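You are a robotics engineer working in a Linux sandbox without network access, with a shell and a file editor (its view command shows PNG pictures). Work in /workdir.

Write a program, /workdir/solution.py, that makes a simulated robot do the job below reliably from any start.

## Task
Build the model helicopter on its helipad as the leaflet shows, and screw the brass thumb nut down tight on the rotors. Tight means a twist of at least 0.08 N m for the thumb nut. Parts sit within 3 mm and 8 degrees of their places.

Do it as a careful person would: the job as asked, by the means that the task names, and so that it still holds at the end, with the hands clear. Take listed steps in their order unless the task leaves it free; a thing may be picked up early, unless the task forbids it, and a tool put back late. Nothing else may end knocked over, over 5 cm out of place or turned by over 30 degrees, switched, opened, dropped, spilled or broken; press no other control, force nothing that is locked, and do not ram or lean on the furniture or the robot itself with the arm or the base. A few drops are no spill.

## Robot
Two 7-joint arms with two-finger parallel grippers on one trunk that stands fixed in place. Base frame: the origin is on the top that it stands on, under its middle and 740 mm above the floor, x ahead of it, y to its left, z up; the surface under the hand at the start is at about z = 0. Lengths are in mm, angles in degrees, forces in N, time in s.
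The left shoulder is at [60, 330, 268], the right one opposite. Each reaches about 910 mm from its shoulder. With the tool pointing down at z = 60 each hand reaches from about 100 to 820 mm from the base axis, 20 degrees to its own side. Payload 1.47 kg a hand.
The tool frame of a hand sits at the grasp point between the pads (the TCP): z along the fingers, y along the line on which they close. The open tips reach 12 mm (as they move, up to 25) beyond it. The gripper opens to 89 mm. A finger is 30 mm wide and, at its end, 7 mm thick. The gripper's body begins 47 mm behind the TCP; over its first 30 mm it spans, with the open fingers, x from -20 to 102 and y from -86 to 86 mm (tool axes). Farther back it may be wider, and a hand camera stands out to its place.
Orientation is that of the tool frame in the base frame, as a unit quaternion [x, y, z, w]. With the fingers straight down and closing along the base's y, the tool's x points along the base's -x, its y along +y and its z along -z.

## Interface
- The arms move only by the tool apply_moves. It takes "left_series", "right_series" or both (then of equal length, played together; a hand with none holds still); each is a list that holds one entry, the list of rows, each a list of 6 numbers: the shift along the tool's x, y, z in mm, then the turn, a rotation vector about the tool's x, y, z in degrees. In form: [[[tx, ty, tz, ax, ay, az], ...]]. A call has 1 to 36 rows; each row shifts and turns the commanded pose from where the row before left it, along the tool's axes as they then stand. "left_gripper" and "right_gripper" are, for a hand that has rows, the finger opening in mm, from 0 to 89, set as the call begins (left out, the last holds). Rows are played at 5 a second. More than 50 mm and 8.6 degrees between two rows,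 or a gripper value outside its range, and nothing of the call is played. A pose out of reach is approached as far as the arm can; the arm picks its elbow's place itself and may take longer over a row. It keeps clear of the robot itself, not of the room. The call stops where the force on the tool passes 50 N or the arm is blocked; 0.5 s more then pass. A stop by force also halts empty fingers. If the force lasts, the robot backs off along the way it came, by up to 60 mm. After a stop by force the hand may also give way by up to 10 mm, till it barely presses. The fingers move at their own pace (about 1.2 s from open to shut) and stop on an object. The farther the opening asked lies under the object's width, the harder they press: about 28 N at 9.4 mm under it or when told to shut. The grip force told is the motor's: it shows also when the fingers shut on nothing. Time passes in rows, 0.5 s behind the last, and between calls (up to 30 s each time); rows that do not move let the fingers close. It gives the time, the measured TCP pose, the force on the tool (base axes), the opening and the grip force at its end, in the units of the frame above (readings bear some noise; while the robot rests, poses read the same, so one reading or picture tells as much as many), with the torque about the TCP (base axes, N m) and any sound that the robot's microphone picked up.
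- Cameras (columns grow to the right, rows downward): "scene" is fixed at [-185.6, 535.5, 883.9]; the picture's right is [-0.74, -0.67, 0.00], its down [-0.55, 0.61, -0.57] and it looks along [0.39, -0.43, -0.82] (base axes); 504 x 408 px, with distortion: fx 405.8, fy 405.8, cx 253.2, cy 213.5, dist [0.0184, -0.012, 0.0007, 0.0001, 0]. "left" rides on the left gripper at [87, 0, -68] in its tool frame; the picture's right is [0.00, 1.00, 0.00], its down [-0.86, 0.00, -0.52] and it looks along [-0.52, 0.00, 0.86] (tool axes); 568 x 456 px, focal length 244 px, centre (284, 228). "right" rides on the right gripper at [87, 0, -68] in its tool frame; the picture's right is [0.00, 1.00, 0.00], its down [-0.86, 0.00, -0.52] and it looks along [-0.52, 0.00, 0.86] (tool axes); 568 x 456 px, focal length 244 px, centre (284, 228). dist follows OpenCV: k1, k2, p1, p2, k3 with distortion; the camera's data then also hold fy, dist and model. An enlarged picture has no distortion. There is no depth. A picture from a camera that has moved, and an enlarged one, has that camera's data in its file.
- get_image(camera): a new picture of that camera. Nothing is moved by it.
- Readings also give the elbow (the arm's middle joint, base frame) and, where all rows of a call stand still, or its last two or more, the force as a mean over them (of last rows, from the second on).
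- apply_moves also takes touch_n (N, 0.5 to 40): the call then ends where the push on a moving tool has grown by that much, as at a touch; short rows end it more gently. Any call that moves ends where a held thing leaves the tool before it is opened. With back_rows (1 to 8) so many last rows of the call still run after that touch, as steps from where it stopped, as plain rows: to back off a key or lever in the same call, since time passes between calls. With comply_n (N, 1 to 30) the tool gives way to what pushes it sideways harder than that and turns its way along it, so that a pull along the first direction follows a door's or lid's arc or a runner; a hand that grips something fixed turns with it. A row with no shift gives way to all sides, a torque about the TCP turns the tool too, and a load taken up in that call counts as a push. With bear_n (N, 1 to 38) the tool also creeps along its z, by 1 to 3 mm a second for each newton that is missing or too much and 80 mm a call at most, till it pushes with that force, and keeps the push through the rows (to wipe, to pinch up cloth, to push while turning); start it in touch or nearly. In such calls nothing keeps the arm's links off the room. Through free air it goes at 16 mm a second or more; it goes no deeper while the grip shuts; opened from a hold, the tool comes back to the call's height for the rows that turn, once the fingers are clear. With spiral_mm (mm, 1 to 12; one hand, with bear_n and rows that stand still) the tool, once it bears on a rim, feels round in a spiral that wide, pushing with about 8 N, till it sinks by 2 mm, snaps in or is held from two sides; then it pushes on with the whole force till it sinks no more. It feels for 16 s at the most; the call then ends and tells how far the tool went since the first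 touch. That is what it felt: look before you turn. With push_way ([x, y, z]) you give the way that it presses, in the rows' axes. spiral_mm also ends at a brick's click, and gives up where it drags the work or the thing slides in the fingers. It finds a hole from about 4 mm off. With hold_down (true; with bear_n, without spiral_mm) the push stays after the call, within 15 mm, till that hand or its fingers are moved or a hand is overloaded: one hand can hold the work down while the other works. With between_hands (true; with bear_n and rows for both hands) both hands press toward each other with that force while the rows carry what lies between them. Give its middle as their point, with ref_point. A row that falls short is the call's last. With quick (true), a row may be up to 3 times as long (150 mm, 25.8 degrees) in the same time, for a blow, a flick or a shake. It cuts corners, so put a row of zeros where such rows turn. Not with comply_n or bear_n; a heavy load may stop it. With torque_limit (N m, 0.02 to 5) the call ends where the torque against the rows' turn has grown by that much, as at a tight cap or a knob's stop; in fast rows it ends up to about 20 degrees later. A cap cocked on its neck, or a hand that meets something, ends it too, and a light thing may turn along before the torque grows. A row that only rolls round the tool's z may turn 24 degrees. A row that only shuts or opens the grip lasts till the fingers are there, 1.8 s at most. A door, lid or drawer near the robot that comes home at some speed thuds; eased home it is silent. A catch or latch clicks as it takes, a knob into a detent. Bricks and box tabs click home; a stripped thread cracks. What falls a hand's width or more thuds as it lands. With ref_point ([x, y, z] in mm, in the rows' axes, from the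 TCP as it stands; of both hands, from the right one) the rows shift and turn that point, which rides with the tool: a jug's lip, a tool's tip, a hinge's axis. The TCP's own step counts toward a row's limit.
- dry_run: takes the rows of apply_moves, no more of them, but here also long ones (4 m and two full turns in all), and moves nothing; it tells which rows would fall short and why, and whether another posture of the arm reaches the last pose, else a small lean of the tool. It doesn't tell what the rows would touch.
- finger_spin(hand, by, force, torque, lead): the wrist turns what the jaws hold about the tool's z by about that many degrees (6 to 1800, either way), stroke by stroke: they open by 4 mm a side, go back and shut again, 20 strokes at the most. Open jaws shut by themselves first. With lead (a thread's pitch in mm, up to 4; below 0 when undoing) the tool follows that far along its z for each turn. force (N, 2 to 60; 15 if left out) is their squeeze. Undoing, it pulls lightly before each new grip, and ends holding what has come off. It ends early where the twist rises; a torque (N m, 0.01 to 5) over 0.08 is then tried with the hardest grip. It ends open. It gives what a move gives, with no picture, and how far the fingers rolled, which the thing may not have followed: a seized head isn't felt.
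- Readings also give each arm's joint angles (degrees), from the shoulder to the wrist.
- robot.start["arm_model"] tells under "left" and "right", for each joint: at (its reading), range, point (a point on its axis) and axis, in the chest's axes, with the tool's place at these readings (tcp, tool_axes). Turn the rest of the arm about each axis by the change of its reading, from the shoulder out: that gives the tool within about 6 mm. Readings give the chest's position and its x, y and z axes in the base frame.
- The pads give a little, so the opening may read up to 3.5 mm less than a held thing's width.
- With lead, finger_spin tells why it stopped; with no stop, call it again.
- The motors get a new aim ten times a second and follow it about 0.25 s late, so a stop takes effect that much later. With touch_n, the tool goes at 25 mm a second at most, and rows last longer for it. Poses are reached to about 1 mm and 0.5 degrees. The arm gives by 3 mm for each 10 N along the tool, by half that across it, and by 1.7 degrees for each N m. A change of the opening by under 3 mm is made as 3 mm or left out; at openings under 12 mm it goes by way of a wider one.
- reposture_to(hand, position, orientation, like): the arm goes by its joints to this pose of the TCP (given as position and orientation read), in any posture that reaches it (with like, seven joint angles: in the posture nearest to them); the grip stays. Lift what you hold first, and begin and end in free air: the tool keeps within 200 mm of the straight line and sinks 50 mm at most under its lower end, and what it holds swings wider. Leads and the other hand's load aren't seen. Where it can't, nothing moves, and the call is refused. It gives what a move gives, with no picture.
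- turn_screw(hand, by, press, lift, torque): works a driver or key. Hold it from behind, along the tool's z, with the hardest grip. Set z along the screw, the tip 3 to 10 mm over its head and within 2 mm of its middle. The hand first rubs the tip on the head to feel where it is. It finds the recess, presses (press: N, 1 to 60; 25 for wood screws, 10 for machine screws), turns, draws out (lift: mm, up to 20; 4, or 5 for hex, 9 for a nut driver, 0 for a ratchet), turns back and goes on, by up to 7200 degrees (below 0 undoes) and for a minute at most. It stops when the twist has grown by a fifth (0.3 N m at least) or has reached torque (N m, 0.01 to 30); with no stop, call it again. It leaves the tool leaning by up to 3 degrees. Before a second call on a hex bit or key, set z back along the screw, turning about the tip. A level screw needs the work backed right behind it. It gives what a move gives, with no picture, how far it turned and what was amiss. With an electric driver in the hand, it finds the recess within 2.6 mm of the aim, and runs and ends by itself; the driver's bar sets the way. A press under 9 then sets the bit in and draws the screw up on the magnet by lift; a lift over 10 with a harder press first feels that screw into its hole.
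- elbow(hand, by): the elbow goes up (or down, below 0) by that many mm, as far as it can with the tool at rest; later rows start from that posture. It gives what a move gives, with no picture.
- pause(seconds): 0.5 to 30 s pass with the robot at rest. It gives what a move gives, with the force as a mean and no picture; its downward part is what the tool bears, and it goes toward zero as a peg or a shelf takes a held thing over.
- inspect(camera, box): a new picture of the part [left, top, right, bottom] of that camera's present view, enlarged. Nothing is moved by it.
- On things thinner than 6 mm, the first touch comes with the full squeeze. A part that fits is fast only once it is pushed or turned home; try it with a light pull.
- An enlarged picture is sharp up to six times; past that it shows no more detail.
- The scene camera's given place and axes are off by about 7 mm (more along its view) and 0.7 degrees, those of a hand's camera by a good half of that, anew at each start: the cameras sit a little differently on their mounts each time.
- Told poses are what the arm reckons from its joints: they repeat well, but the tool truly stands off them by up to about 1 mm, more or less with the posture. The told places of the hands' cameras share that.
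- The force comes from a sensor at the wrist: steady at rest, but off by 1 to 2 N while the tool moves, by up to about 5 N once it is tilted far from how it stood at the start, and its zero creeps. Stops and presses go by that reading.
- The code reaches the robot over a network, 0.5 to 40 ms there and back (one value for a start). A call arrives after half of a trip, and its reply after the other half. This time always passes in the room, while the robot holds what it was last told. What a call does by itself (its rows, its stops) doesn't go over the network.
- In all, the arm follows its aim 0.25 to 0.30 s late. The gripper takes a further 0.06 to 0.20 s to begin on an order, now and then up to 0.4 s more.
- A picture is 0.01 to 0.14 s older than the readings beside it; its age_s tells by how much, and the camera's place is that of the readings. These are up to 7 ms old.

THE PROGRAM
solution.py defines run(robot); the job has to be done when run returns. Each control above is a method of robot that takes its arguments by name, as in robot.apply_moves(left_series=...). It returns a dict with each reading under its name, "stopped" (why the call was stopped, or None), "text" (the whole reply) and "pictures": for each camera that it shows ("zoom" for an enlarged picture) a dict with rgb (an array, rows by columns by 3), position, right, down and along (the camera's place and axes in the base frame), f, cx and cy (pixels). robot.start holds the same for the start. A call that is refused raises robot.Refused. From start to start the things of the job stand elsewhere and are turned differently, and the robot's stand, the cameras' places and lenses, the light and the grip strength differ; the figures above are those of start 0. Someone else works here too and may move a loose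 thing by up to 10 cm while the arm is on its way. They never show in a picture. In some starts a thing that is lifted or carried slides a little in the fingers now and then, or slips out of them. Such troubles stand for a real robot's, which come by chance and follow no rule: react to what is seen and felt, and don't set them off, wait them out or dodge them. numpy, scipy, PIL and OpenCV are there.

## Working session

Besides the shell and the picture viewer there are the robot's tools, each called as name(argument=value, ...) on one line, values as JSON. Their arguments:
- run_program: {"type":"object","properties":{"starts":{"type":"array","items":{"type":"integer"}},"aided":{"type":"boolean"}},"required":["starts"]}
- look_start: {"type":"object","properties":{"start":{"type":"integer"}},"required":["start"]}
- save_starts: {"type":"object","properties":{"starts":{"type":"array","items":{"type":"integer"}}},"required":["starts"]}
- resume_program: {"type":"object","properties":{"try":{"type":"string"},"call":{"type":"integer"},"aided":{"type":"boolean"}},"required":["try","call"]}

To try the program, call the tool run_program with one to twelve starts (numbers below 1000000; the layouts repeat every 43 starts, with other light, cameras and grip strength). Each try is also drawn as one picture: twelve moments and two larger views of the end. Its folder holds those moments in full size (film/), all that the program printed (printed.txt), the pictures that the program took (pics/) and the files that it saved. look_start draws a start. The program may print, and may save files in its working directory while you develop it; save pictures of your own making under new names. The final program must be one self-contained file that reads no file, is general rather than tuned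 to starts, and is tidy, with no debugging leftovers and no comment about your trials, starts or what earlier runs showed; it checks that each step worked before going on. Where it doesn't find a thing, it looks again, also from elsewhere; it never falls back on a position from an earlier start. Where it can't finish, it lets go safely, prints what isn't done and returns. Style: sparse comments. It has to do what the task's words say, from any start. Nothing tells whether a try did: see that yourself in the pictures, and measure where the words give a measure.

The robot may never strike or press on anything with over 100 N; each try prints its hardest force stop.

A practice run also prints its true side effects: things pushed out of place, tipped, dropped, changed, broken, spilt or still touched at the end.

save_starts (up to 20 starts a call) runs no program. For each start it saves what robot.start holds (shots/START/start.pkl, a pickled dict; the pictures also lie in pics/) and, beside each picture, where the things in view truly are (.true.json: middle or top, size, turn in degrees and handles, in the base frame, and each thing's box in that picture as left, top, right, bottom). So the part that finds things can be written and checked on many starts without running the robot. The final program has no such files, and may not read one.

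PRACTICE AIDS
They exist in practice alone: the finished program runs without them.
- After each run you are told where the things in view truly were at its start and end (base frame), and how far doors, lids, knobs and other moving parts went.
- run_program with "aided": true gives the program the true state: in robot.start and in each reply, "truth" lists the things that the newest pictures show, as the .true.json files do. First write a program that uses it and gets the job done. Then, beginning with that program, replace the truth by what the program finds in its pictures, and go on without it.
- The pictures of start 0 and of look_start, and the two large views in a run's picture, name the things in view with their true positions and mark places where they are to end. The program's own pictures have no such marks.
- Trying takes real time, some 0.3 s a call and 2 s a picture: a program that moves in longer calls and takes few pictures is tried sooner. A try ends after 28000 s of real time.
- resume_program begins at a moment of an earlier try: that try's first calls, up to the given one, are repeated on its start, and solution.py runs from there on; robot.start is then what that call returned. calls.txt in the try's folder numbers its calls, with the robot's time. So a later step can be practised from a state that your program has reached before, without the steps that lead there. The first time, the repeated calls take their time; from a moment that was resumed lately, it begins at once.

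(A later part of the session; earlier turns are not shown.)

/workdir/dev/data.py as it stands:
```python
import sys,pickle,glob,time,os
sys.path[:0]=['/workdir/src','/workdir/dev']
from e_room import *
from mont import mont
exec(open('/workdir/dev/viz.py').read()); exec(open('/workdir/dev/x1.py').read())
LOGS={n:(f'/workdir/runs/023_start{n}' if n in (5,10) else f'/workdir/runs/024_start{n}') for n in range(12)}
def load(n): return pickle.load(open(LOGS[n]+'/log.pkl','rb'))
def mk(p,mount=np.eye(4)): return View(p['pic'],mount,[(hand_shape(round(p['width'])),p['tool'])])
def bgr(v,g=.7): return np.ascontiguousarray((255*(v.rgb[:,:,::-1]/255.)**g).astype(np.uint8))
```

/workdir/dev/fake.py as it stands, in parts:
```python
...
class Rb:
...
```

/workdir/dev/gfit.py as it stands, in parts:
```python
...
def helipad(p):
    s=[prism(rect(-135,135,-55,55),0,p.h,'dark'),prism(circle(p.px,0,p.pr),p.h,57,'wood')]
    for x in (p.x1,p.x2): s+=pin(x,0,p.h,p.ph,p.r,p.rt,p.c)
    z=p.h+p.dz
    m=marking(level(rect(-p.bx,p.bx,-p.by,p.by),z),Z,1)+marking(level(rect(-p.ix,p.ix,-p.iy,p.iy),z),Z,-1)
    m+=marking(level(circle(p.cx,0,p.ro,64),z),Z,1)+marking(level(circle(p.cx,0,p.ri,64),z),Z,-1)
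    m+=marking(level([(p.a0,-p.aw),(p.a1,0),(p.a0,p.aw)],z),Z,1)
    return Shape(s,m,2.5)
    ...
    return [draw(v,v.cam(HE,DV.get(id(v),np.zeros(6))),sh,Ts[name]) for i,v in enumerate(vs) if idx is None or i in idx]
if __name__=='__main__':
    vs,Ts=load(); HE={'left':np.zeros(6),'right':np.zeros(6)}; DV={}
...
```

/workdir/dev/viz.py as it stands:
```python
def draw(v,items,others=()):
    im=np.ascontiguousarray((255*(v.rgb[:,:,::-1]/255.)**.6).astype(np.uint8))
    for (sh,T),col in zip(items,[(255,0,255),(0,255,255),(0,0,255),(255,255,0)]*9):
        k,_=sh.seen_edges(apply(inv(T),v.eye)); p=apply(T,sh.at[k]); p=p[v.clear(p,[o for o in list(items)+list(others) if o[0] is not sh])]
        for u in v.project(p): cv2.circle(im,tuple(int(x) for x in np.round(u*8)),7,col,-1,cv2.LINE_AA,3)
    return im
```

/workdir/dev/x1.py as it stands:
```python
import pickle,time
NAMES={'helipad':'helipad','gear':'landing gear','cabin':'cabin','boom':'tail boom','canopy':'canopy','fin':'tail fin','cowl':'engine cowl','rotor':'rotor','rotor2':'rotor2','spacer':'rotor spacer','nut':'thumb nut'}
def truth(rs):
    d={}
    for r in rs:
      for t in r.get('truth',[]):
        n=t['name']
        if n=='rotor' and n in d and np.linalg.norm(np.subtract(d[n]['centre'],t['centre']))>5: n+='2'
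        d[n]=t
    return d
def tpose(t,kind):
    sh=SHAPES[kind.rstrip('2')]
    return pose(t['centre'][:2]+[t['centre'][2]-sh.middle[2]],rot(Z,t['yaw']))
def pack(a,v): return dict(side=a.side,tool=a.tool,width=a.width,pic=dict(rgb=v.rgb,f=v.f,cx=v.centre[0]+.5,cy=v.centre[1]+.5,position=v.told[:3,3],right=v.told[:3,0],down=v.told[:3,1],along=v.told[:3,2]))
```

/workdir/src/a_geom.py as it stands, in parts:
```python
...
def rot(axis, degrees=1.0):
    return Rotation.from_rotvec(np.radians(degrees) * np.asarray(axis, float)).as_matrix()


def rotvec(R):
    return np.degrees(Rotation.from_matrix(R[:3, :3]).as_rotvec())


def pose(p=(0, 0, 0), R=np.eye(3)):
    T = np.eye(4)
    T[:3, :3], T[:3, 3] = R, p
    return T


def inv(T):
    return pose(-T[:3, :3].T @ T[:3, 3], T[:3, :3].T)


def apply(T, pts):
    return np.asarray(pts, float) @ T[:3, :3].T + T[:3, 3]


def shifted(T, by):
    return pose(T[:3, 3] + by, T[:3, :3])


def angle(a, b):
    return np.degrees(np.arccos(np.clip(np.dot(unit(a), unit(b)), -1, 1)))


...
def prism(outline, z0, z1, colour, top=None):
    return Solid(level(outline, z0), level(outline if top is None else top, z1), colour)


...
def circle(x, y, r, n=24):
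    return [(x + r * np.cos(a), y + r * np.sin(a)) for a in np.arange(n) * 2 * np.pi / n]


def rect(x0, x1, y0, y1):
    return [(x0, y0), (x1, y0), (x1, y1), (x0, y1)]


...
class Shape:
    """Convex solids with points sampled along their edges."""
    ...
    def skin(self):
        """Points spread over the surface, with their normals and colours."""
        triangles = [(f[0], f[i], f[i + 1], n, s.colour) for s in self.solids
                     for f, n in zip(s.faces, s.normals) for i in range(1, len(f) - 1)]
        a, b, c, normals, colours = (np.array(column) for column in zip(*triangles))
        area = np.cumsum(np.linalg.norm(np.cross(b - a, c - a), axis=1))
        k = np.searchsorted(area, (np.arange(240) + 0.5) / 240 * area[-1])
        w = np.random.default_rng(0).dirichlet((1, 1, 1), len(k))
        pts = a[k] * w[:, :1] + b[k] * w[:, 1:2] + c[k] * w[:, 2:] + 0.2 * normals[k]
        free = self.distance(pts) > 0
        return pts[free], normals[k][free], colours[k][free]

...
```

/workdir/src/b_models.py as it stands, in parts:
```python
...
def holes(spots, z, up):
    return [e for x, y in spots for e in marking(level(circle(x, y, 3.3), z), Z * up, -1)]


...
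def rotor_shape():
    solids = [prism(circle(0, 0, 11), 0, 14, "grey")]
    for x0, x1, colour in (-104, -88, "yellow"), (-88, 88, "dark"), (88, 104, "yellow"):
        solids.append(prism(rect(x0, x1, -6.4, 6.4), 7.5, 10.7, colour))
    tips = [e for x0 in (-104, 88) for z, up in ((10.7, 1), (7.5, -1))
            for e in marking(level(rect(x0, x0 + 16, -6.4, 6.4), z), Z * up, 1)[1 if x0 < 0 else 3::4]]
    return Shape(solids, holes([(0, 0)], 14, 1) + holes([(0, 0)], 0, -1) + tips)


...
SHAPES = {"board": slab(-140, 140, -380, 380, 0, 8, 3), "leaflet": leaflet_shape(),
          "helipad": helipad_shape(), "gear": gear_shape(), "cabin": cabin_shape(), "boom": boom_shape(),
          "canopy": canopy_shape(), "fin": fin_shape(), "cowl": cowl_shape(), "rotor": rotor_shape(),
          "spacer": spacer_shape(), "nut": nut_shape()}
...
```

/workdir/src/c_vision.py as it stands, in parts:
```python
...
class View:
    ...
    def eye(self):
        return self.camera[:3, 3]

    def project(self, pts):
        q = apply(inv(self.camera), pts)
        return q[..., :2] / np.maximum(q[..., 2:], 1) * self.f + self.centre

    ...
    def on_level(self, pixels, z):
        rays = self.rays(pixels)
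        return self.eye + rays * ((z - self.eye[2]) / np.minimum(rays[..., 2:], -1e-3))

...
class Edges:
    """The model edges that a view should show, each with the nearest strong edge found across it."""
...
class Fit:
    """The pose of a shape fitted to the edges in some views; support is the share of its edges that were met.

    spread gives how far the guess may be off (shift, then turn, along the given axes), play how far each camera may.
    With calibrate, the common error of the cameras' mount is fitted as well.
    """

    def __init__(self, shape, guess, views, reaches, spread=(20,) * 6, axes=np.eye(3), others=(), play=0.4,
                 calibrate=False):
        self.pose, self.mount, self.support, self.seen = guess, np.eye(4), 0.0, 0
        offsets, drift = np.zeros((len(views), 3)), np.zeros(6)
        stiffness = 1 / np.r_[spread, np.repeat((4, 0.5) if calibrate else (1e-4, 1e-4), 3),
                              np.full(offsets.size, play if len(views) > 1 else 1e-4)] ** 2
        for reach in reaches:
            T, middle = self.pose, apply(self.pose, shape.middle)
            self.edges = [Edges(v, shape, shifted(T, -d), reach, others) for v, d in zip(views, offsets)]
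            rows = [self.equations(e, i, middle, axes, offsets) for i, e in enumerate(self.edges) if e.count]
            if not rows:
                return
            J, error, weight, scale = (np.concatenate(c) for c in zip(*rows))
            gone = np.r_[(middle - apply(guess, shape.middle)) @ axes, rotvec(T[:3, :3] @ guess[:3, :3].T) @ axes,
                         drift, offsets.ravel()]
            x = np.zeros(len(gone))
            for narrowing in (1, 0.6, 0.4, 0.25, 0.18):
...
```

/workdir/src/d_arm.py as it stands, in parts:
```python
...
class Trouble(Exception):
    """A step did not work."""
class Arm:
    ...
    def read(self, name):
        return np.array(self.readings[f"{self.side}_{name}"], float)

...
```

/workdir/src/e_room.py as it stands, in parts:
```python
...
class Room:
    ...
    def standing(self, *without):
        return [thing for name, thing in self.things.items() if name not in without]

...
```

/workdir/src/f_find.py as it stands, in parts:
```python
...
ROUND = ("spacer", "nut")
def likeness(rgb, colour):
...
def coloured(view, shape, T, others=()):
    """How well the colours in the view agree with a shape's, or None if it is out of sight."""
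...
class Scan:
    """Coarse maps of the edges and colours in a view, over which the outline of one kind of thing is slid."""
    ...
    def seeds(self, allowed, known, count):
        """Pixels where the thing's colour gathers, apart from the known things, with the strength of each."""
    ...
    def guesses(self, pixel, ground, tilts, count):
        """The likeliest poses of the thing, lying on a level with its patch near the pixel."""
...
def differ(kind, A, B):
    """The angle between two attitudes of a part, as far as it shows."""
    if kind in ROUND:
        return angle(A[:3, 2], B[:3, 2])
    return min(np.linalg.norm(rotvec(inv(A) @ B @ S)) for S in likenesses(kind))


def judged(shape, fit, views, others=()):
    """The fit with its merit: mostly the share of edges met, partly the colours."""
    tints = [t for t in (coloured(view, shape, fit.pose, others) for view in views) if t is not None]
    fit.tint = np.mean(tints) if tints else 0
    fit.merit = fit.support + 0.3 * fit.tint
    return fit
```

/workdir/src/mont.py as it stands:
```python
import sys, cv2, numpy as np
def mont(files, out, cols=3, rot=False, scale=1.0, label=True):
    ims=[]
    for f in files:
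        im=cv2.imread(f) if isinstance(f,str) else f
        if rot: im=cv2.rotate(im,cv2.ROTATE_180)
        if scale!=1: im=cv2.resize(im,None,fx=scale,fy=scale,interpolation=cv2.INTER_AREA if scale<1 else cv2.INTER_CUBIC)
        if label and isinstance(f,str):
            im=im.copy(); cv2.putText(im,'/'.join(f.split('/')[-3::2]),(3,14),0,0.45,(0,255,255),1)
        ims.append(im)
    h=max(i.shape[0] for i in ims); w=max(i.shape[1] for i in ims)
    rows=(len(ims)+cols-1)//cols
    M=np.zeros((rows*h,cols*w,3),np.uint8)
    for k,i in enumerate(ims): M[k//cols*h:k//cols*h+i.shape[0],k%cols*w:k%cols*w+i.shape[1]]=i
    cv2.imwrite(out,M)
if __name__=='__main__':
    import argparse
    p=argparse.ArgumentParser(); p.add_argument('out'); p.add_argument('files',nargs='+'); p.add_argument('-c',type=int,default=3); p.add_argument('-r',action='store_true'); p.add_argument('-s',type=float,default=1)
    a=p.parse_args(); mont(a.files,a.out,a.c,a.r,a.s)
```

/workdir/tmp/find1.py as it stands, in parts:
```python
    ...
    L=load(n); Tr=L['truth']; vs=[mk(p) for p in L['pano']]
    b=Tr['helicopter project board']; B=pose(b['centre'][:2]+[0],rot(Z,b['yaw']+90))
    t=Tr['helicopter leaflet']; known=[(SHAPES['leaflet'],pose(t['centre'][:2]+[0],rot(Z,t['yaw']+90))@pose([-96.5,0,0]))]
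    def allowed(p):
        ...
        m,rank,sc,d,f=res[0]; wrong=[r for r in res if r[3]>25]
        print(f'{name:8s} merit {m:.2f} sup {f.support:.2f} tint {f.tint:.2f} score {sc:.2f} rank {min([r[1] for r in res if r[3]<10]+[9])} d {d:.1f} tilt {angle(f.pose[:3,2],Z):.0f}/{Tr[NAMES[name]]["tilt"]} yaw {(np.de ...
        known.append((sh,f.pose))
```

```bash
cd /workdir && python3 - <<'EOF'
s=open('src/a_geom.py').read()
s=s.replace("+ 0.2 * normals[k]\n        free","+ 0.5 * normals[k]\n        free")
open('src/a_geom.py','w').write(s)
s=open('src/c_vision.py').read()
s=s.replace('''    With calibrate, the common error of the cameras' mount is fitted as well.
''','''    With calibrate, the common error of the cameras' mount is fitted as well. Given matches are kept throughout.
''')
s=s.replace('''                 calibrate=False):
        self.pose, self.mount, self.support, self.seen = guess, np.eye(4), 0.0, 0
''','''                 calibrate=False, matches=None):
        self.pose, self.mount, self.support, self.seen = guess, np.eye(4), 0.0, 0
''')
s=s.replace("self.edges = [Edges(v, shape, shifted(T, -d), reach, others) for v, d in zip(views, offsets)]","self.edges = matches or [Edges(v, shape, shifted(T, -d), reach, others) for v, d in zip(views, offsets)]")
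open('src/c_vision.py','w').write(s)
s=open('src/f_find.py').read()
s=s[:s.index('def judged(')]+'''def judged(shape, fit, views, others=()):
    """The fit with its merit: mostly the share of edges met, partly the colours."""
    tints = [t for t in (coloured(view, shape, fit.pose, others) for view in views) if t is not None]
    fit.tint = np.mean(tints) if tints else 0
    fit.merit = fit.support + 0.3 * fit.tint
    return fit


def locked(shape, guess, views, off, **options):
    """The best of several fits that start a little to each side, so that lines side by side aren't mixed up."""
    fits = [Fit(shape, shifted(guess, off * way), views, (1.6 * off, off, 2, 1.5), **options)
            for way in (0 * X, X + Y, X - Y, Y - X, -X - Y)]
    return max(fits, key=lambda fit: fit.support)


def kind_of(name):
    return name.split()[-1]


class Bench(Room):
    """Finds the things on the table and keeps track of them."""

    def __init__(self, robot):
        super().__init__(robot)
        self.panoramas, self.wrong = [], {}

    def ground(self, pts):
        """The height of the table, the board or the helipad under some points."""
        height = np.zeros(np.shape(pts)[:-1])
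        for name, top in ("board", 8), ("helipad", 18):
            if name in self.things:
                shape, T = self.things[name]
                local = apply(inv(T), pts)
                within = np.all(np.abs(local[..., :2]) < shape.high[:2], -1)
                height = np.where(within, pts[..., 2] + (top - local[..., 2]) / T[2, 2], height)
        return height

    def on_table(self, pts):
        x, y = pts[..., 0], pts[..., 1]
        near_arm = np.any([np.hypot(x - arm.base[0], y - arm.base[1]) < 72 for arm in self.arms], 0)
        return (x > 20) & (x < 750) & (y < self.wall - 4) & (y > self.things["board"][1][1, 3] - 590) & ~near_arm

    def spot(self, name, views, allowed, seeds=3):
        """Fits of a thing at the likely places in some views, the best first."""
        kind, shape, known = kind_of(name), SHAPES[kind_of(name)], self.standing(name, "board")
        scans = [Scan(view, kind) for view in views]
        places = sorted([(*seed, scan) for scan in scans for seed in scan.seeds(allowed, known, seeds)],
                        key=lambda place: -place[0])
        fits = []
        for tilts in ((0,), (25, 50, 90, 180))[:1 if kind == "helipad" else 2]:
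            for strength, pixel, scan in places:
                if len(tilts) > 1 and strength < 0.2 * places[0][0]:
                    break
                ground = float(self.ground(scan.view.on_level(pixel, 12)))
                for _, T in scan.guesses(pixel, 8 if kind == "helipad" else ground, tilts, 1 + len(tilts)):
                    fit = Fit(shape, T, views, (8, 5, 3, 2, 1.5, 1.2), (10, 10, 4, 8, 8, 10), others=known, play=self.play)
                    fits.append(judged(shape, fit, views, known))
            fits.sort(key=lambda fit: -fit.merit)
            if fits and fits[0].merit > 0.92 and fits[0].pose[2, 2] > 0.995:
                break
        return fits

    def find_room(self):
        """Finds the board, the wall and the leaflet in the panoramas."""
        seen = {}
        for view, colour in itertools.product(self.panoramas, ("green", "blue")):
            mask = cv2.morphologyEx(np.uint8(likeness(view.image[::4, ::4], colour) > 0.1), cv2.MORPH_OPEN, np.ones((5, 5)))
            _, labels, stats, _ = cv2.connectedComponentsWithStats(mask)
            for label in np.flatnonzero(stats[1:, cv2.CC_STAT_AREA] > 900) + 1:
                pts = view.on_level(np.argwhere(labels == label)[:, ::-1] * 4, 8 if colour == "green" else 0)
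                if colour == "blue" and np.median(pts[:, 1]) > 450 or colour == "green" and pts[:, 1].max() > -400:
                    seen.setdefault(colour, []).append(pts)
        if "green" not in seen:
            raise Trouble("the board isn't in sight")
        middle, size, yaw = cv2.minAreaRect(np.float32(np.vstack(seen["green"])[:, :2]))
        guess = pose((*middle, 0), rot(Z, (yaw + 45) % 90 - 45))
        flat = (20, 20, 0.01, 0.01, 0.01, 5)
        board = locked(SHAPES["board"], guess, self.panoramas, 6, spread=flat, play=self.play).pose
        self.things["board"] = SHAPES["board"], board
        self.wall = np.percentile(np.vstack(seen["blue"])[:, 1], 0.3) - 5 if "blue" in seen else board[1, 3] + 580
        fits = [Fit(SHAPES["leaflet"], board @ pose((175, y, 0), rot(Z, yaw)), self.panoramas, (25, 15, 8, 4, 2), flat,
                    play=self.play) for y in range(-75, 76, 25) for yaw in (-5, 0, 5)]
        self.things["leaflet"] = SHAPES["leaflet"], max(fits, key=lambda fit: fit.support).pose
        return max(f.support for f in fits)  #DEV

    def calibrate(self, arm, views):
        """Works out how the arm's camera truly sits from views of the helipad."""
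        shape, T = self.things["helipad"]
        singles = [locked(shape, Fit(shape, T, [view], (14, 9, 6), (10, 10, 3, 2, 2, 2)).pose, [view], 2.5,
                          spread=(10, 10, 6, 2, 2, 2)) for view in views]
        matches = [fit.edges[0] for fit in singles if fit.support > 0.5]
        views = [edges.view for edges in matches]
        if len(views) < 3:
            raise Trouble(f"the {arm.side} camera shows too little of the helipad")
        first = Fit(shape, T, views, (30, 10, 4, 2), calibrate=True, matches=matches)
        final = Fit(shape, first.pose, views, (1.5, 1.2, 1), calibrate=True)
        arm.mount = arm.mount @ first.mount @ final.mount
        self.things["helipad"] = shape, final.pose
        return final  #DEV
'''
s=s.replace("self.panoramas, self.wrong = [], {}","self.panoramas, self.play = [], 3")
open('src/f_find.py','w').write(s)
EOF
cat > tmp/find2.py <<'EOF'
import sys; sys.path.insert(0,'/workdir/dev')
from data import *
from f_find import *
import fake
np.set_printoptions(precision=2,suppress=True,linewidth=200)
N2={k.replace('rotor2','second rotor'):v for k,v in NAMES.items()}
def setup(n,say=print):
    L=load(n); Tr=L['truth']; be=Bench(fake.Rb(n)); be.panoramas=[mk(p) for p in L['pano']]
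    t0=time.time(); be.find_room(); f=be.spot('helipad',be.panoramas,be.on_table)[0]; be.things['helipad']=SHAPES['helipad'],f.pose
    say('--',n,'pad %.2f'%f.merit,end=' ')
    for a in be.arms:
        f=be.calibrate(a,[mk(p) for p in L['cal'] if p['side']==a.side]); say(np.array(f.supports),f.pose[:3,3],end=' ')
    be.panoramas=[mk(p,a.mount) for p,a in zip(L['pano'],be.arms)]; be.play=.7
    s=be.find_room(); b=Tr['helicopter project board']; t=Tr['helicopter leaflet']; B=be.things['board'][1]; F=be.things['leaflet'][1]
    say('\n   board',B[:2,3]-b['centre'][:2],'leaflet %.2f'%s,apply(F,[96.5,0,0])[:2]-t['centre'][:2],'%.1f'%(rotvec(F)[2]-t['yaw']-90),'wall %.0f'%(be.wall-B[1,3]),'t %.1f'%(time.time()-t0))
    return L,Tr,be
def show(name,f,fits,Tr,t0):
    kind=kind_of(name); sh=SHAPES[kind]
    def near(f): return min([x for m,x in Tr.items() if m.rstrip('2')==NAMES[kind]],key=lambda x:np.linalg.norm(apply(f.pose,sh.middle)-x['centre']))
    x=near(f); d=apply(f.pose,sh.middle)-x['centre']; wrong=[r for r in fits if np.linalg.norm(apply(r.pose,sh.middle)-near(r)['centre'])>25]; riv=[r for r in fits if differ(kind,r.pose,f.pose)>15 and r not in wrong]
    yaw=(np.degrees(np.arctan2(f.pose[1,0],f.pose[0,0]))-x['yaw']+180)%360-180
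    if kind in('gear','rotor'): yaw=(yaw+90)%180-90
    if kind in ROUND: yaw=0
    bad=np.linalg.norm(d)>2.5 or abs(angle(f.pose[:3,2],Z)-x['tilt'])>4 or abs(yaw)>3 or f.merit<.8
    if bad or '-v' in sys.argv: print(f'{name[-7:]:7s} m {f.merit:.2f} s {f.support:.2f} c {f.tint:.2f} d {np.round(d,1)} tilt {angle(f.pose[:3,2],Z):.0f}/{x["tilt"]} yaw {yaw:.0f}', 'wrong %.2f'%wrong[0].merit if wrong else '','rival %.2f'%riv[0].merit if riv else '','t %.1f'%(time.time()-t0))
if __name__=='__main__':
  for n in [int(a) for a in sys.argv[1:] if a[0]!='-']:
    L,Tr,be=setup(n)
    for name in ('cabin','gear','boom','rotor','second rotor','cowl','canopy','fin','nut','spacer'):
        t0=time.time(); fits=be.spot(name,be.panoramas,be.on_table)
        if not fits: print(name,'none'); continue
        show(name,fits[0],fits,Tr,t0); be.things[name]=SHAPES[kind_of(name)],fits[0].pose
    pickle.dump(([a.mount for a in be.arms],{k:v[1] for k,v in be.things.items()},be.wall),open(f'tmp/st{n}.pkl','wb'))
EOF
export OMP_NUM_THREADS=1 OPENBLAS_NUM_THREADS=1; python3 tmp/find2.py 0 1 2 3 4 5 > tmp/o1 2>&1 & python3 tmp/find2.py 6 7 8 9 10 11 > tmp/o2 2>&1; wait; cat tmp/o1 tmp/o2
```

```text
-- 0 pad 0.98 [0.81 0.82 0.86 0.83] [202.36 123.19   7.64] [0.82 0.78 0.81 0.81] [202.91 124.33   7.19] 
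   board [ 0.88 -1.93] leaflet 0.78 [ 2.42 -2.19] -0.7 wall 571 t 3.7
gear    m 0.84 s 0.68 c 0.56 d [ 2.  -2.6  0. ] tilt 1/0 yaw -0 wrong 0.63 rival 0.75 t 4.6
d rotor m 0.93 s 0.72 c 0.70 d [-1.6 -1.6  2.3] tilt 1/0 yaw -0 wrong 0.42 rival 0.73 t 0.7
fin     m 0.95 s 0.80 c 0.50 d [0.1 0.4 4.9] tilt 79/80 yaw -5  rival 0.63 t 2.3
spacer  m 1.17 s 0.89 c 0.94 d [ 44.2 442.3  -3.9] tilt 42/0 yaw 0 wrong 1.17 rival 0.87 t 1.2
-- 1 pad 1.11 [0.88 0.85 0.88 0.87] [216.01   4.62   7.38] [0.83 0.76 0.81 0.82] [216.56   5.47   7.92] 
   board [-1.67  0.33] leaflet 0.82 [ 0.27 -0.49] -0.1 wall 590 t 3.6
rotor   m 1.11 s 0.87 c 0.81 d [-0.9 -0.2  0.1] tilt 7/0 yaw -0 wrong 0.42 rival 1.08 t 2.5
cowl    m 1.05 s 0.83 c 0.76 d [-1.9  0.8  1.6] tilt 1/0 yaw -1  rival 0.83 t 0.7
canopy  m 0.95 s 0.87 c 0.26 d [-2.3 -1.  -5. ] tilt 1/0 yaw -1  rival 0.56 t 0.5
spacer  m 1.08 s 0.91 c 0.58 d [ -5.2   4.2 -11.4] tilt 2/0 yaw 0 wrong 0.62  t 0.4
-- 2 pad 1.04 [0.9  0.81 0.89 0.86] [232.2  -55.87   8.08] [0.92 0.82 0.91 0.88] [231.59 -56.37   8.14] 
   board [-1.02  0.13] leaflet 0.86 [ 2.35 -0.77] -0.4 wall 581 t 3.4
nut     m 1.08 s 0.88 c 0.68 d [-1.4 -1.7 -3.3] tilt 1/0 yaw 0 wrong 0.56 rival 0.89 t 0.5
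-- 3 pad 1.05 [0.87 0.9  0.9  0.88] [191.73 150.91   6.21] [0.87 0.88 0.77 0.86] [192.14 149.61   6.59] 
   board [-0.84  0.35] leaflet 0.78 [ 3.22 -2.46] 0.3 wall 580 t 3.2
cabin   m 1.07 s 0.81 c 0.88 d [-2.1  1.8  0.7] tilt 0/0 yaw 0 wrong 0.35 rival 0.74 t 1.1
boom    m 1.11 s 0.87 c 0.82 d [-1.2  3.4 -1.9] tilt 2/2 yaw 0 wrong 0.48  t 0.3
spacer  m 0.98 s 0.83 c 0.52 d [ 1.3  3.4 -2.5] tilt 36/34 yaw 0 wrong 0.74 rival 0.65 t 1.4
-- 4 pad 0.81 [0.8  0.81 0.9  0.87] [249.25 116.02   7.29] [0.74 0.68 0.74 0.74] [249.12 113.84   7.37] 
   board [-1.28 -0.94] leaflet 0.84 [ 1.17 -0.4 ] 0.2 wall 573 t 3.8
rotor   m 1.08 s 0.83 c 0.85 d [-0.3 -1.  -1.1] tilt 6/0 yaw -0 wrong 0.55 rival 1.06 t 2.8
canopy  m 1.03 s 0.84 c 0.63 d [-1.8 -1.8 -3.4] tilt 14/15 yaw 0 wrong 0.36 rival 0.66 t 3.8
fin     m 1.02 s 0.79 c 0.78 d [-1.1 -1.8 -1.9] tilt 1/0 yaw 0  rival 0.65 t 0.8
nut     m 1.00 s 0.80 c 0.67 d [ 0.6 -1.  -5. ] tilt 0/0 yaw 0   t 0.5
spacer  m 1.11 s 0.83 c 0.93 d [-54.7 306.3  -3.5] tilt 41/0 yaw 0 wrong 1.11 rival 0.81 t 1.3
-- 5 pad 1.02 [0.83 0.81 0.82 0.83] [267.13  17.33   8.29] [0.86 0.84 0.86 0.85] [267.78  17.98   8.46] 
   board [ 0.58 -0.94] leaflet 0.78 [ 3.42 -0.15] -0.2 wall 578 t 3.5
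fin     m 1.10 s 0.86 c 0.77 d [ 0.  -2.1 -1.6] tilt 99/101 yaw 1 wrong 0.31 rival 0.85 t 1.8
nut     m 1.01 s 0.86 c 0.51 d [ 2.2 -1.3 -0.3] tilt 43/43 yaw 0 wrong 0.53 rival 0.65 t 1.6
spacer  m 0.87 s 0.72 c 0.50 d [ 1.  -2.   1.5] tilt 89/90 yaw 0 wrong 0.69 rival 0.70 t 0.8
-- 6 pad 0.99 [0.72 0.74 0.78 0.77] [ 235.05 -113.6     8.29] [0.82 0.82 0.81 0.84] [ 235.81 -113.61    8.35] 
   board [-2.07 -0.51] leaflet 0.81 [-0.12 -0.19] 0.1 wall 588 t 3.5
gear    m 0.79 s 0.64 c 0.50 d [-0.8  0.5  1.1] tilt 0/0 yaw -1 wrong 0.64 rival 0.59 t 4.7
d rotor m 1.02 s 0.77 c 0.82 d [-2.7  0.1  1.6] tilt 1/0 yaw -1 wrong 0.22  t 0.6
cowl    m 0.96 s 0.76 c 0.70 d [-2.1 -0.3  1.5] tilt 0/0 yaw -1  rival 0.73 t 0.9
canopy  m 1.05 s 0.90 c 0.50 d [-1.7 -1.7 -3.3] tilt 1/0 yaw 0  rival 0.59 t 0.5
fin     m 1.09 s 0.84 c 0.81 d [-2.4 -3.2 -2.8] tilt 100/101 yaw -0 wrong 0.26 rival 0.95 t 1.7
nut     m 1.04 s 0.87 c 0.57 d [-0.7 -2.6 -2.8] tilt 2/0 yaw 0 wrong 0.46  t 0.5
-- 7 pad 1.01 [0.84 0.72 0.79 0.77] [185.98 -37.91   6.34] [0.9  0.83 0.88 0.85] [185.07 -38.06   5.07] 
   board [-1.15  0.34] leaflet 0.69 [-0.53 -0.96] 0.2 wall 572 t 3.2
rotor   m 1.04 s 0.81 c 0.79 d [-4.1  0.1 -0.6] tilt 3/0 yaw -1 wrong 0.37 rival 1.01 t 0.7
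d rotor m 1.01 s 0.74 c 0.88 d [-1.9 -0.1 -2. ] tilt 1/0 yaw -0 wrong 0.37  t 0.7
cowl    m 1.01 s 0.79 c 0.74 d [-3.8 -0.8 -0.9] tilt 1/0 yaw -1  rival 0.77 t 0.9
canopy  m 1.06 s 0.89 c 0.58 d [-2.7 -1.6 -2.1] tilt 12/13 yaw -1  rival 0.73 t 1.6
fin     m 1.18 s 0.94 c 0.80 d [-3.8 -1.  -4.3] tilt 0/0 yaw -0 wrong 0.51 rival 0.77 t 0.7
nut     m 1.08 s 0.87 c 0.69 d [-1.8 -1.9 -3.4] tilt 0/0 yaw 0 wrong 0.39  t 0.4
spacer  m 1.02 s 0.77 c 0.86 d [-210.8 -272.8   -3.9] tilt 70/0 yaw 0 wrong 1.02 rival 1.00 t 1.1
-- 8 pad 0.94 [0.8  0.76 0.82 0.82] [221.9  -36.95   7.09] [0.84 0.81 0.85 0.85] [221.77 -38.12   8.34] 
   board [-3.88 -0.74] leaflet 0.64 [2.51 3.36] -0.4 wall 584 t 3.3
gear    m 0.92 s 0.72 c 0.70 d [-3.2  1.2  0.1] tilt 9/9 yaw 0 wrong 0.47 rival 0.63 t 4.7
rotor   m 1.02 s 0.84 c 0.59 d [-4.3 -0.6  0.8] tilt 1/0 yaw 0 wrong 0.29  t 0.6
d rotor m 0.92 s 0.72 c 0.68 d [-2.8 -0.8  0.9] tilt 1/0 yaw 0 wrong 0.29  t 0.7
cowl    m 0.98 s 0.78 c 0.67 d [-3.9 -0.1  1.9] tilt 1/0 yaw 0  rival 0.74 t 0.9
canopy  m 1.06 s 0.85 c 0.71 d [-3.4 -3.6 -4. ] tilt 13/14 yaw 0  rival 0.69 t 1.6
fin     m 1.01 s 0.82 c 0.64 d [-2.  -2.2 -1.3] tilt 0/0 yaw 1 wrong 0.47 rival 0.70 t 0.7
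nut     m 1.08 s 0.88 c 0.66 d [-3.  -2.3 -1.6] tilt 0/0 yaw 0   t 0.5
spacer  m 0.98 s 0.81 c 0.56 d [-1.9  0.3 -2.1] tilt 3/0 yaw 0 wrong 0.76 rival 0.95 t 1.3
-- 9 pad 0.74 [0.81 0.79 0.83 0.83] [257.   -50.63   8.99] [0.76 0.71 0.77 0.77] [258.2  -50.73   9.06] 
   board [-1.42 -1.19] leaflet 0.79 [ 0.73 -0.25] -0.2 wall 596 t 3.4
d rotor m 0.87 s 0.62 c 0.85 d [ 1.  -2.7  0.3] tilt 26/0 yaw -1 wrong 0.37 rival 0.86 t 2.8
cowl    m 0.92 s 0.69 c 0.78 d [-1.6  0.3  3. ] tilt 1/0 yaw 0  rival 0.73 t 1.0
-- 10 pad 1.03 [0.73 0.75 0.8  0.73] [165.11  -8.3    8.  ] [0.78 0.77 0.76 0.76] [165.53  -8.96   8.03] 
   board [-1.49 -1.76] leaflet 0.81 [ 0.45 -1.89] -0.0 wall 582 t 3.7
rotor   m 0.95 s 0.72 c 0.78 d [-2.3 -1.9 -0. ] tilt 1/0 yaw 0 wrong 0.51 rival 0.67 t 0.6
d rotor m 0.67 s 0.55 c 0.39 d [ 5.6 -3.  -1.4] tilt 15/90 yaw -1 wrong 0.35  t 1.6
cowl    m 1.10 s 0.87 c 0.78 d [-2.1 -0.7  1.8] tilt 1/0 yaw 1  rival 0.87 t 0.8
fin     m 1.11 s 0.88 c 0.79 d [-2.4 -2.1  0.5] tilt 1/0 yaw -1 wrong 0.32 rival 0.77 t 0.8
nut     m 1.02 s 0.81 c 0.72 d [-2.1 -5.6 -3.9] tilt 25/0 yaw 0 wrong 0.77 rival 0.94 t 1.1
spacer  m 0.91 s 0.70 c 0.71 d [-0.6 -1.5 -1.9] tilt 1/0 yaw 0 wrong 0.62 rival 0.91 t 1.4
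-- 11 pad 0.80 [0.79 0.82 0.85 0.86] [268.22 -44.94   9.28] [0.73 0.71 0.72 0.76] [267.7  -44.98   7.89] 
   board [ 0.88 -0.37] leaflet 0.80 [3.04 0.39] 0.4 wall 592 t 3.7
boom    m 1.08 s 0.82 c 0.86 d [ 2.2  1.2 -2.7] tilt 1/0 yaw 1 wrong 0.46 rival 0.48 t 0.7
spacer  m 0.97 s 0.77 c 0.69 d [ 2.1  1.8 -4.1] tilt 6/0 yaw 0 wrong 0.75 rival 0.97 t 1.2
```

```bash
cd /workdir && cat > tmp/a.py <<'EOF'
import sys; sys.path.insert(0,'/workdir/dev')
from data import *
from f_find import *
L=load(10); M,th,w=pickle.load(open('tmp/st10.pkl','rb'))
print({k:(v['centre'],v['yaw'],v['tilt']) for k,v in L['truth'].items() if 'rotor' in k})
ims=[]
for k in ('rotor','rotor2'):
    for p in L['close'][k]:
        ims.append(cv2.resize(bgr(mk(p)),None,fx=1.5,fy=1.5,interpolation=cv2.INTER_CUBIC))
mont(ims,'tmp/a.png',2)
EOF
python3 tmp/a.py
```

```text
{'rotor': ([450.0, 42.0, 11.0], -94.0, 90), 'rotor2': ([396.0, -311.0, 15.0], 44.0, 0), 'rotor spacer': ([334.0, 162.0, 14.0], -178.0, 0)}
```

View /workdir/tmp/a.png

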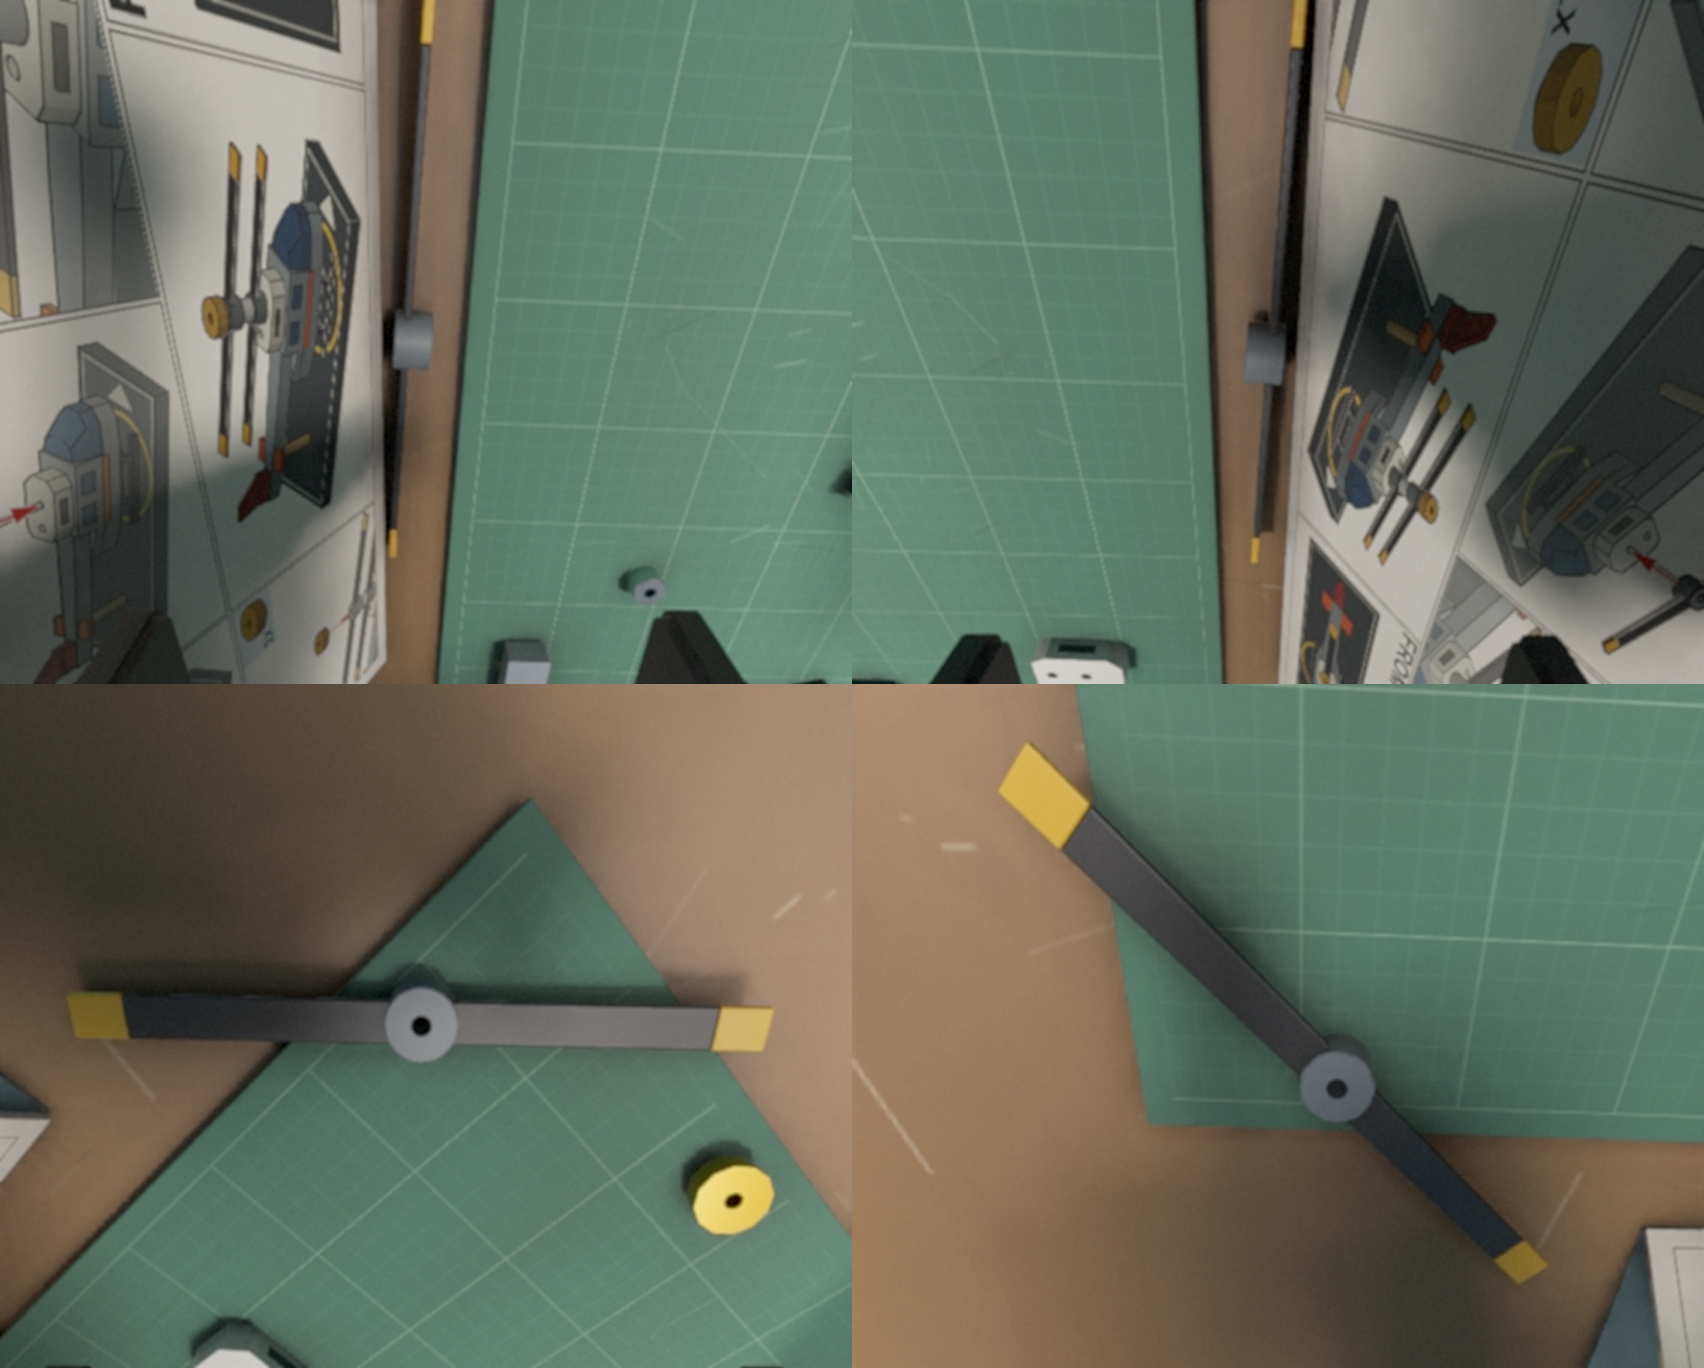

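```bash
cd /workdir && cat > tmp/a.py <<'EOF'
import sys; sys.path.insert(0,'/workdir/dev')
from data import *
from f_find import *
np.set_printoptions(precision=2,suppress=True,linewidth=200)
def rs(z0,z1,w=6.4,R=11):
    solids = [prism(circle(0, 0, R), 0, 14, "grey")]
    for x0, x1, colour in (-104, -88, "yellow"), (-88, 88, "dark"), (88, 104, "yellow"):
        solids.append(prism(rect(x0, x1, -w, w), z0, z1, colour))
    return Shape(solids, holes([(0, 0)], 14, 1) + holes([(0, 0)], 0, -1))
L=load(10); M,th,w=pickle.load(open('tmp/st10.pkl','rb'))
vs=[mk(p,M[p['side']=='right']) for p in L['close']['rotor']]
best=None
for z0,z1 in ((7.5,10.7),(8,11),(8.5,11.5),(9,12),(8,12),(9,13),(10,13),(7,11)):
    sh=rs(z0,z1); R=rot(Z,-94)@rot(X,-90)
    T=pose(np.array([450,42,11])-R@[0,0,7],R)
    f=locked(sh,T,vs,2,spread=(5,5,1,1,3,3)); print(z0,z1,'%.3f'%f.support,apply(f.pose,[0,0,7]),f.pose[:3,2])
    if best is None or f.support>best[0].support: best=f,sh
ims=[]
for v in vs:
    u=v.project(apply(best[0].pose,[0,0,7])).astype(int)
    for im in (bgr(v),draw(v,[(best[1],best[0].pose)])): ims.append(cv2.resize(im[u[1]-50:u[1]+50,u[0]-40:u[0]+40],None,fx=5,fy=5,interpolation=cv2.INTER_CUBIC))
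mont(ims,'tmp/a.png',4)
EOF
python3 tmp/a.py
```

```text
7.5 10.7 0.892 [449.54  41.18  11.28] [ 1.   -0.08  0.  ]
8 11 0.909 [449.28  41.27  11.3 ] [ 1.   -0.08  0.01]
8.5 11.5 0.867 [448.77  41.26  11.4 ] [ 1.   -0.08  0.01]
9 12 0.833 [448.27  41.26  11.33] [ 1.   -0.08  0.01]
8 12 0.605 [448.86  40.26  10.3 ] [ 1.   -0.08  0.02]
9 13 0.652 [447.56  41.31  11.16] [ 0.99 -0.08 -0.07]
10 13 0.791 [447.28  41.33  11.36] [ 1.   -0.08  0.02]
7 11 0.728 [449.48  41.13  11.34] [ 1.   -0.08  0.01]
```

View /workdir/tmp/a.png

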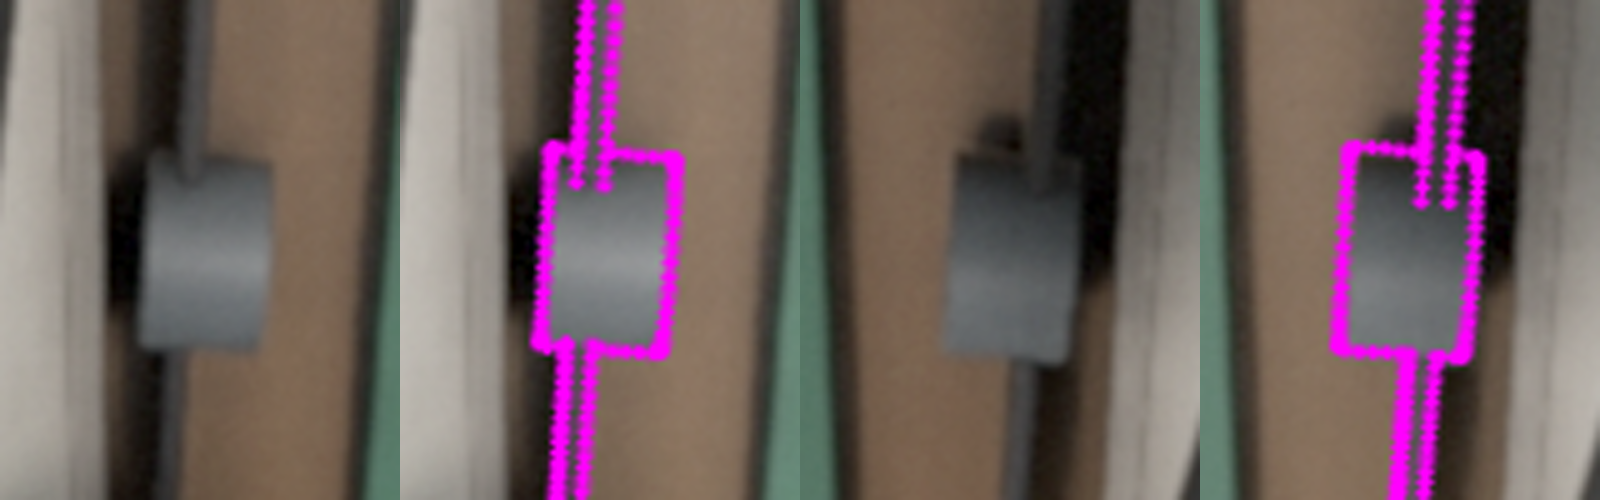

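```bash
cd /workdir && sed -i 's/prism(rect(x0, x1, -6.4, 6.4), 7.5, 10.7, colour)/prism(rect(x0, x1, -6.4, 6.4), 8, 11, colour)/; s/((10.7, 1), (7.5, -1))/((11, 1), (8, -1))/' src/b_models.py && cat > tmp/a.py <<'EOF'
import sys; sys.path.insert(0,'/workdir/dev')
from data import *
from f_find import *
np.set_printoptions(precision=2,suppress=True,linewidth=200)
ims=[]
for n in (1,6,7):
    L=load(n); M,th,w=pickle.load(open(f'tmp/st{n}.pkl','rb'))
    vs=[mk(p,M[p['side']=='right']) for p in L['close']['gear']]
    sh=SHAPES['gear']; f=Fit(sh,th['gear'],vs,(5,3,2,1.5,1)); print(f.supports,f.pose[2,3])
    for v in vs:
        ims+=[bgr(v,.5),draw(v,[(sh,f.pose)])]
mont([i[40:420,80:490] for i in ims],'tmp/a.png',4,scale=1.1)
EOF
python3 tmp/a.py
```

```text
[np.float64(0.8447006005410423), np.float64(0.7546366889631415)] 7.654897390758701
[np.float64(0.7821318312670247), np.float64(0.7524117604390278)] 8.819424157648646
[np.float64(0.7928928900268128), np.float64(0.7887106798661261)] 8.905956722355981
```

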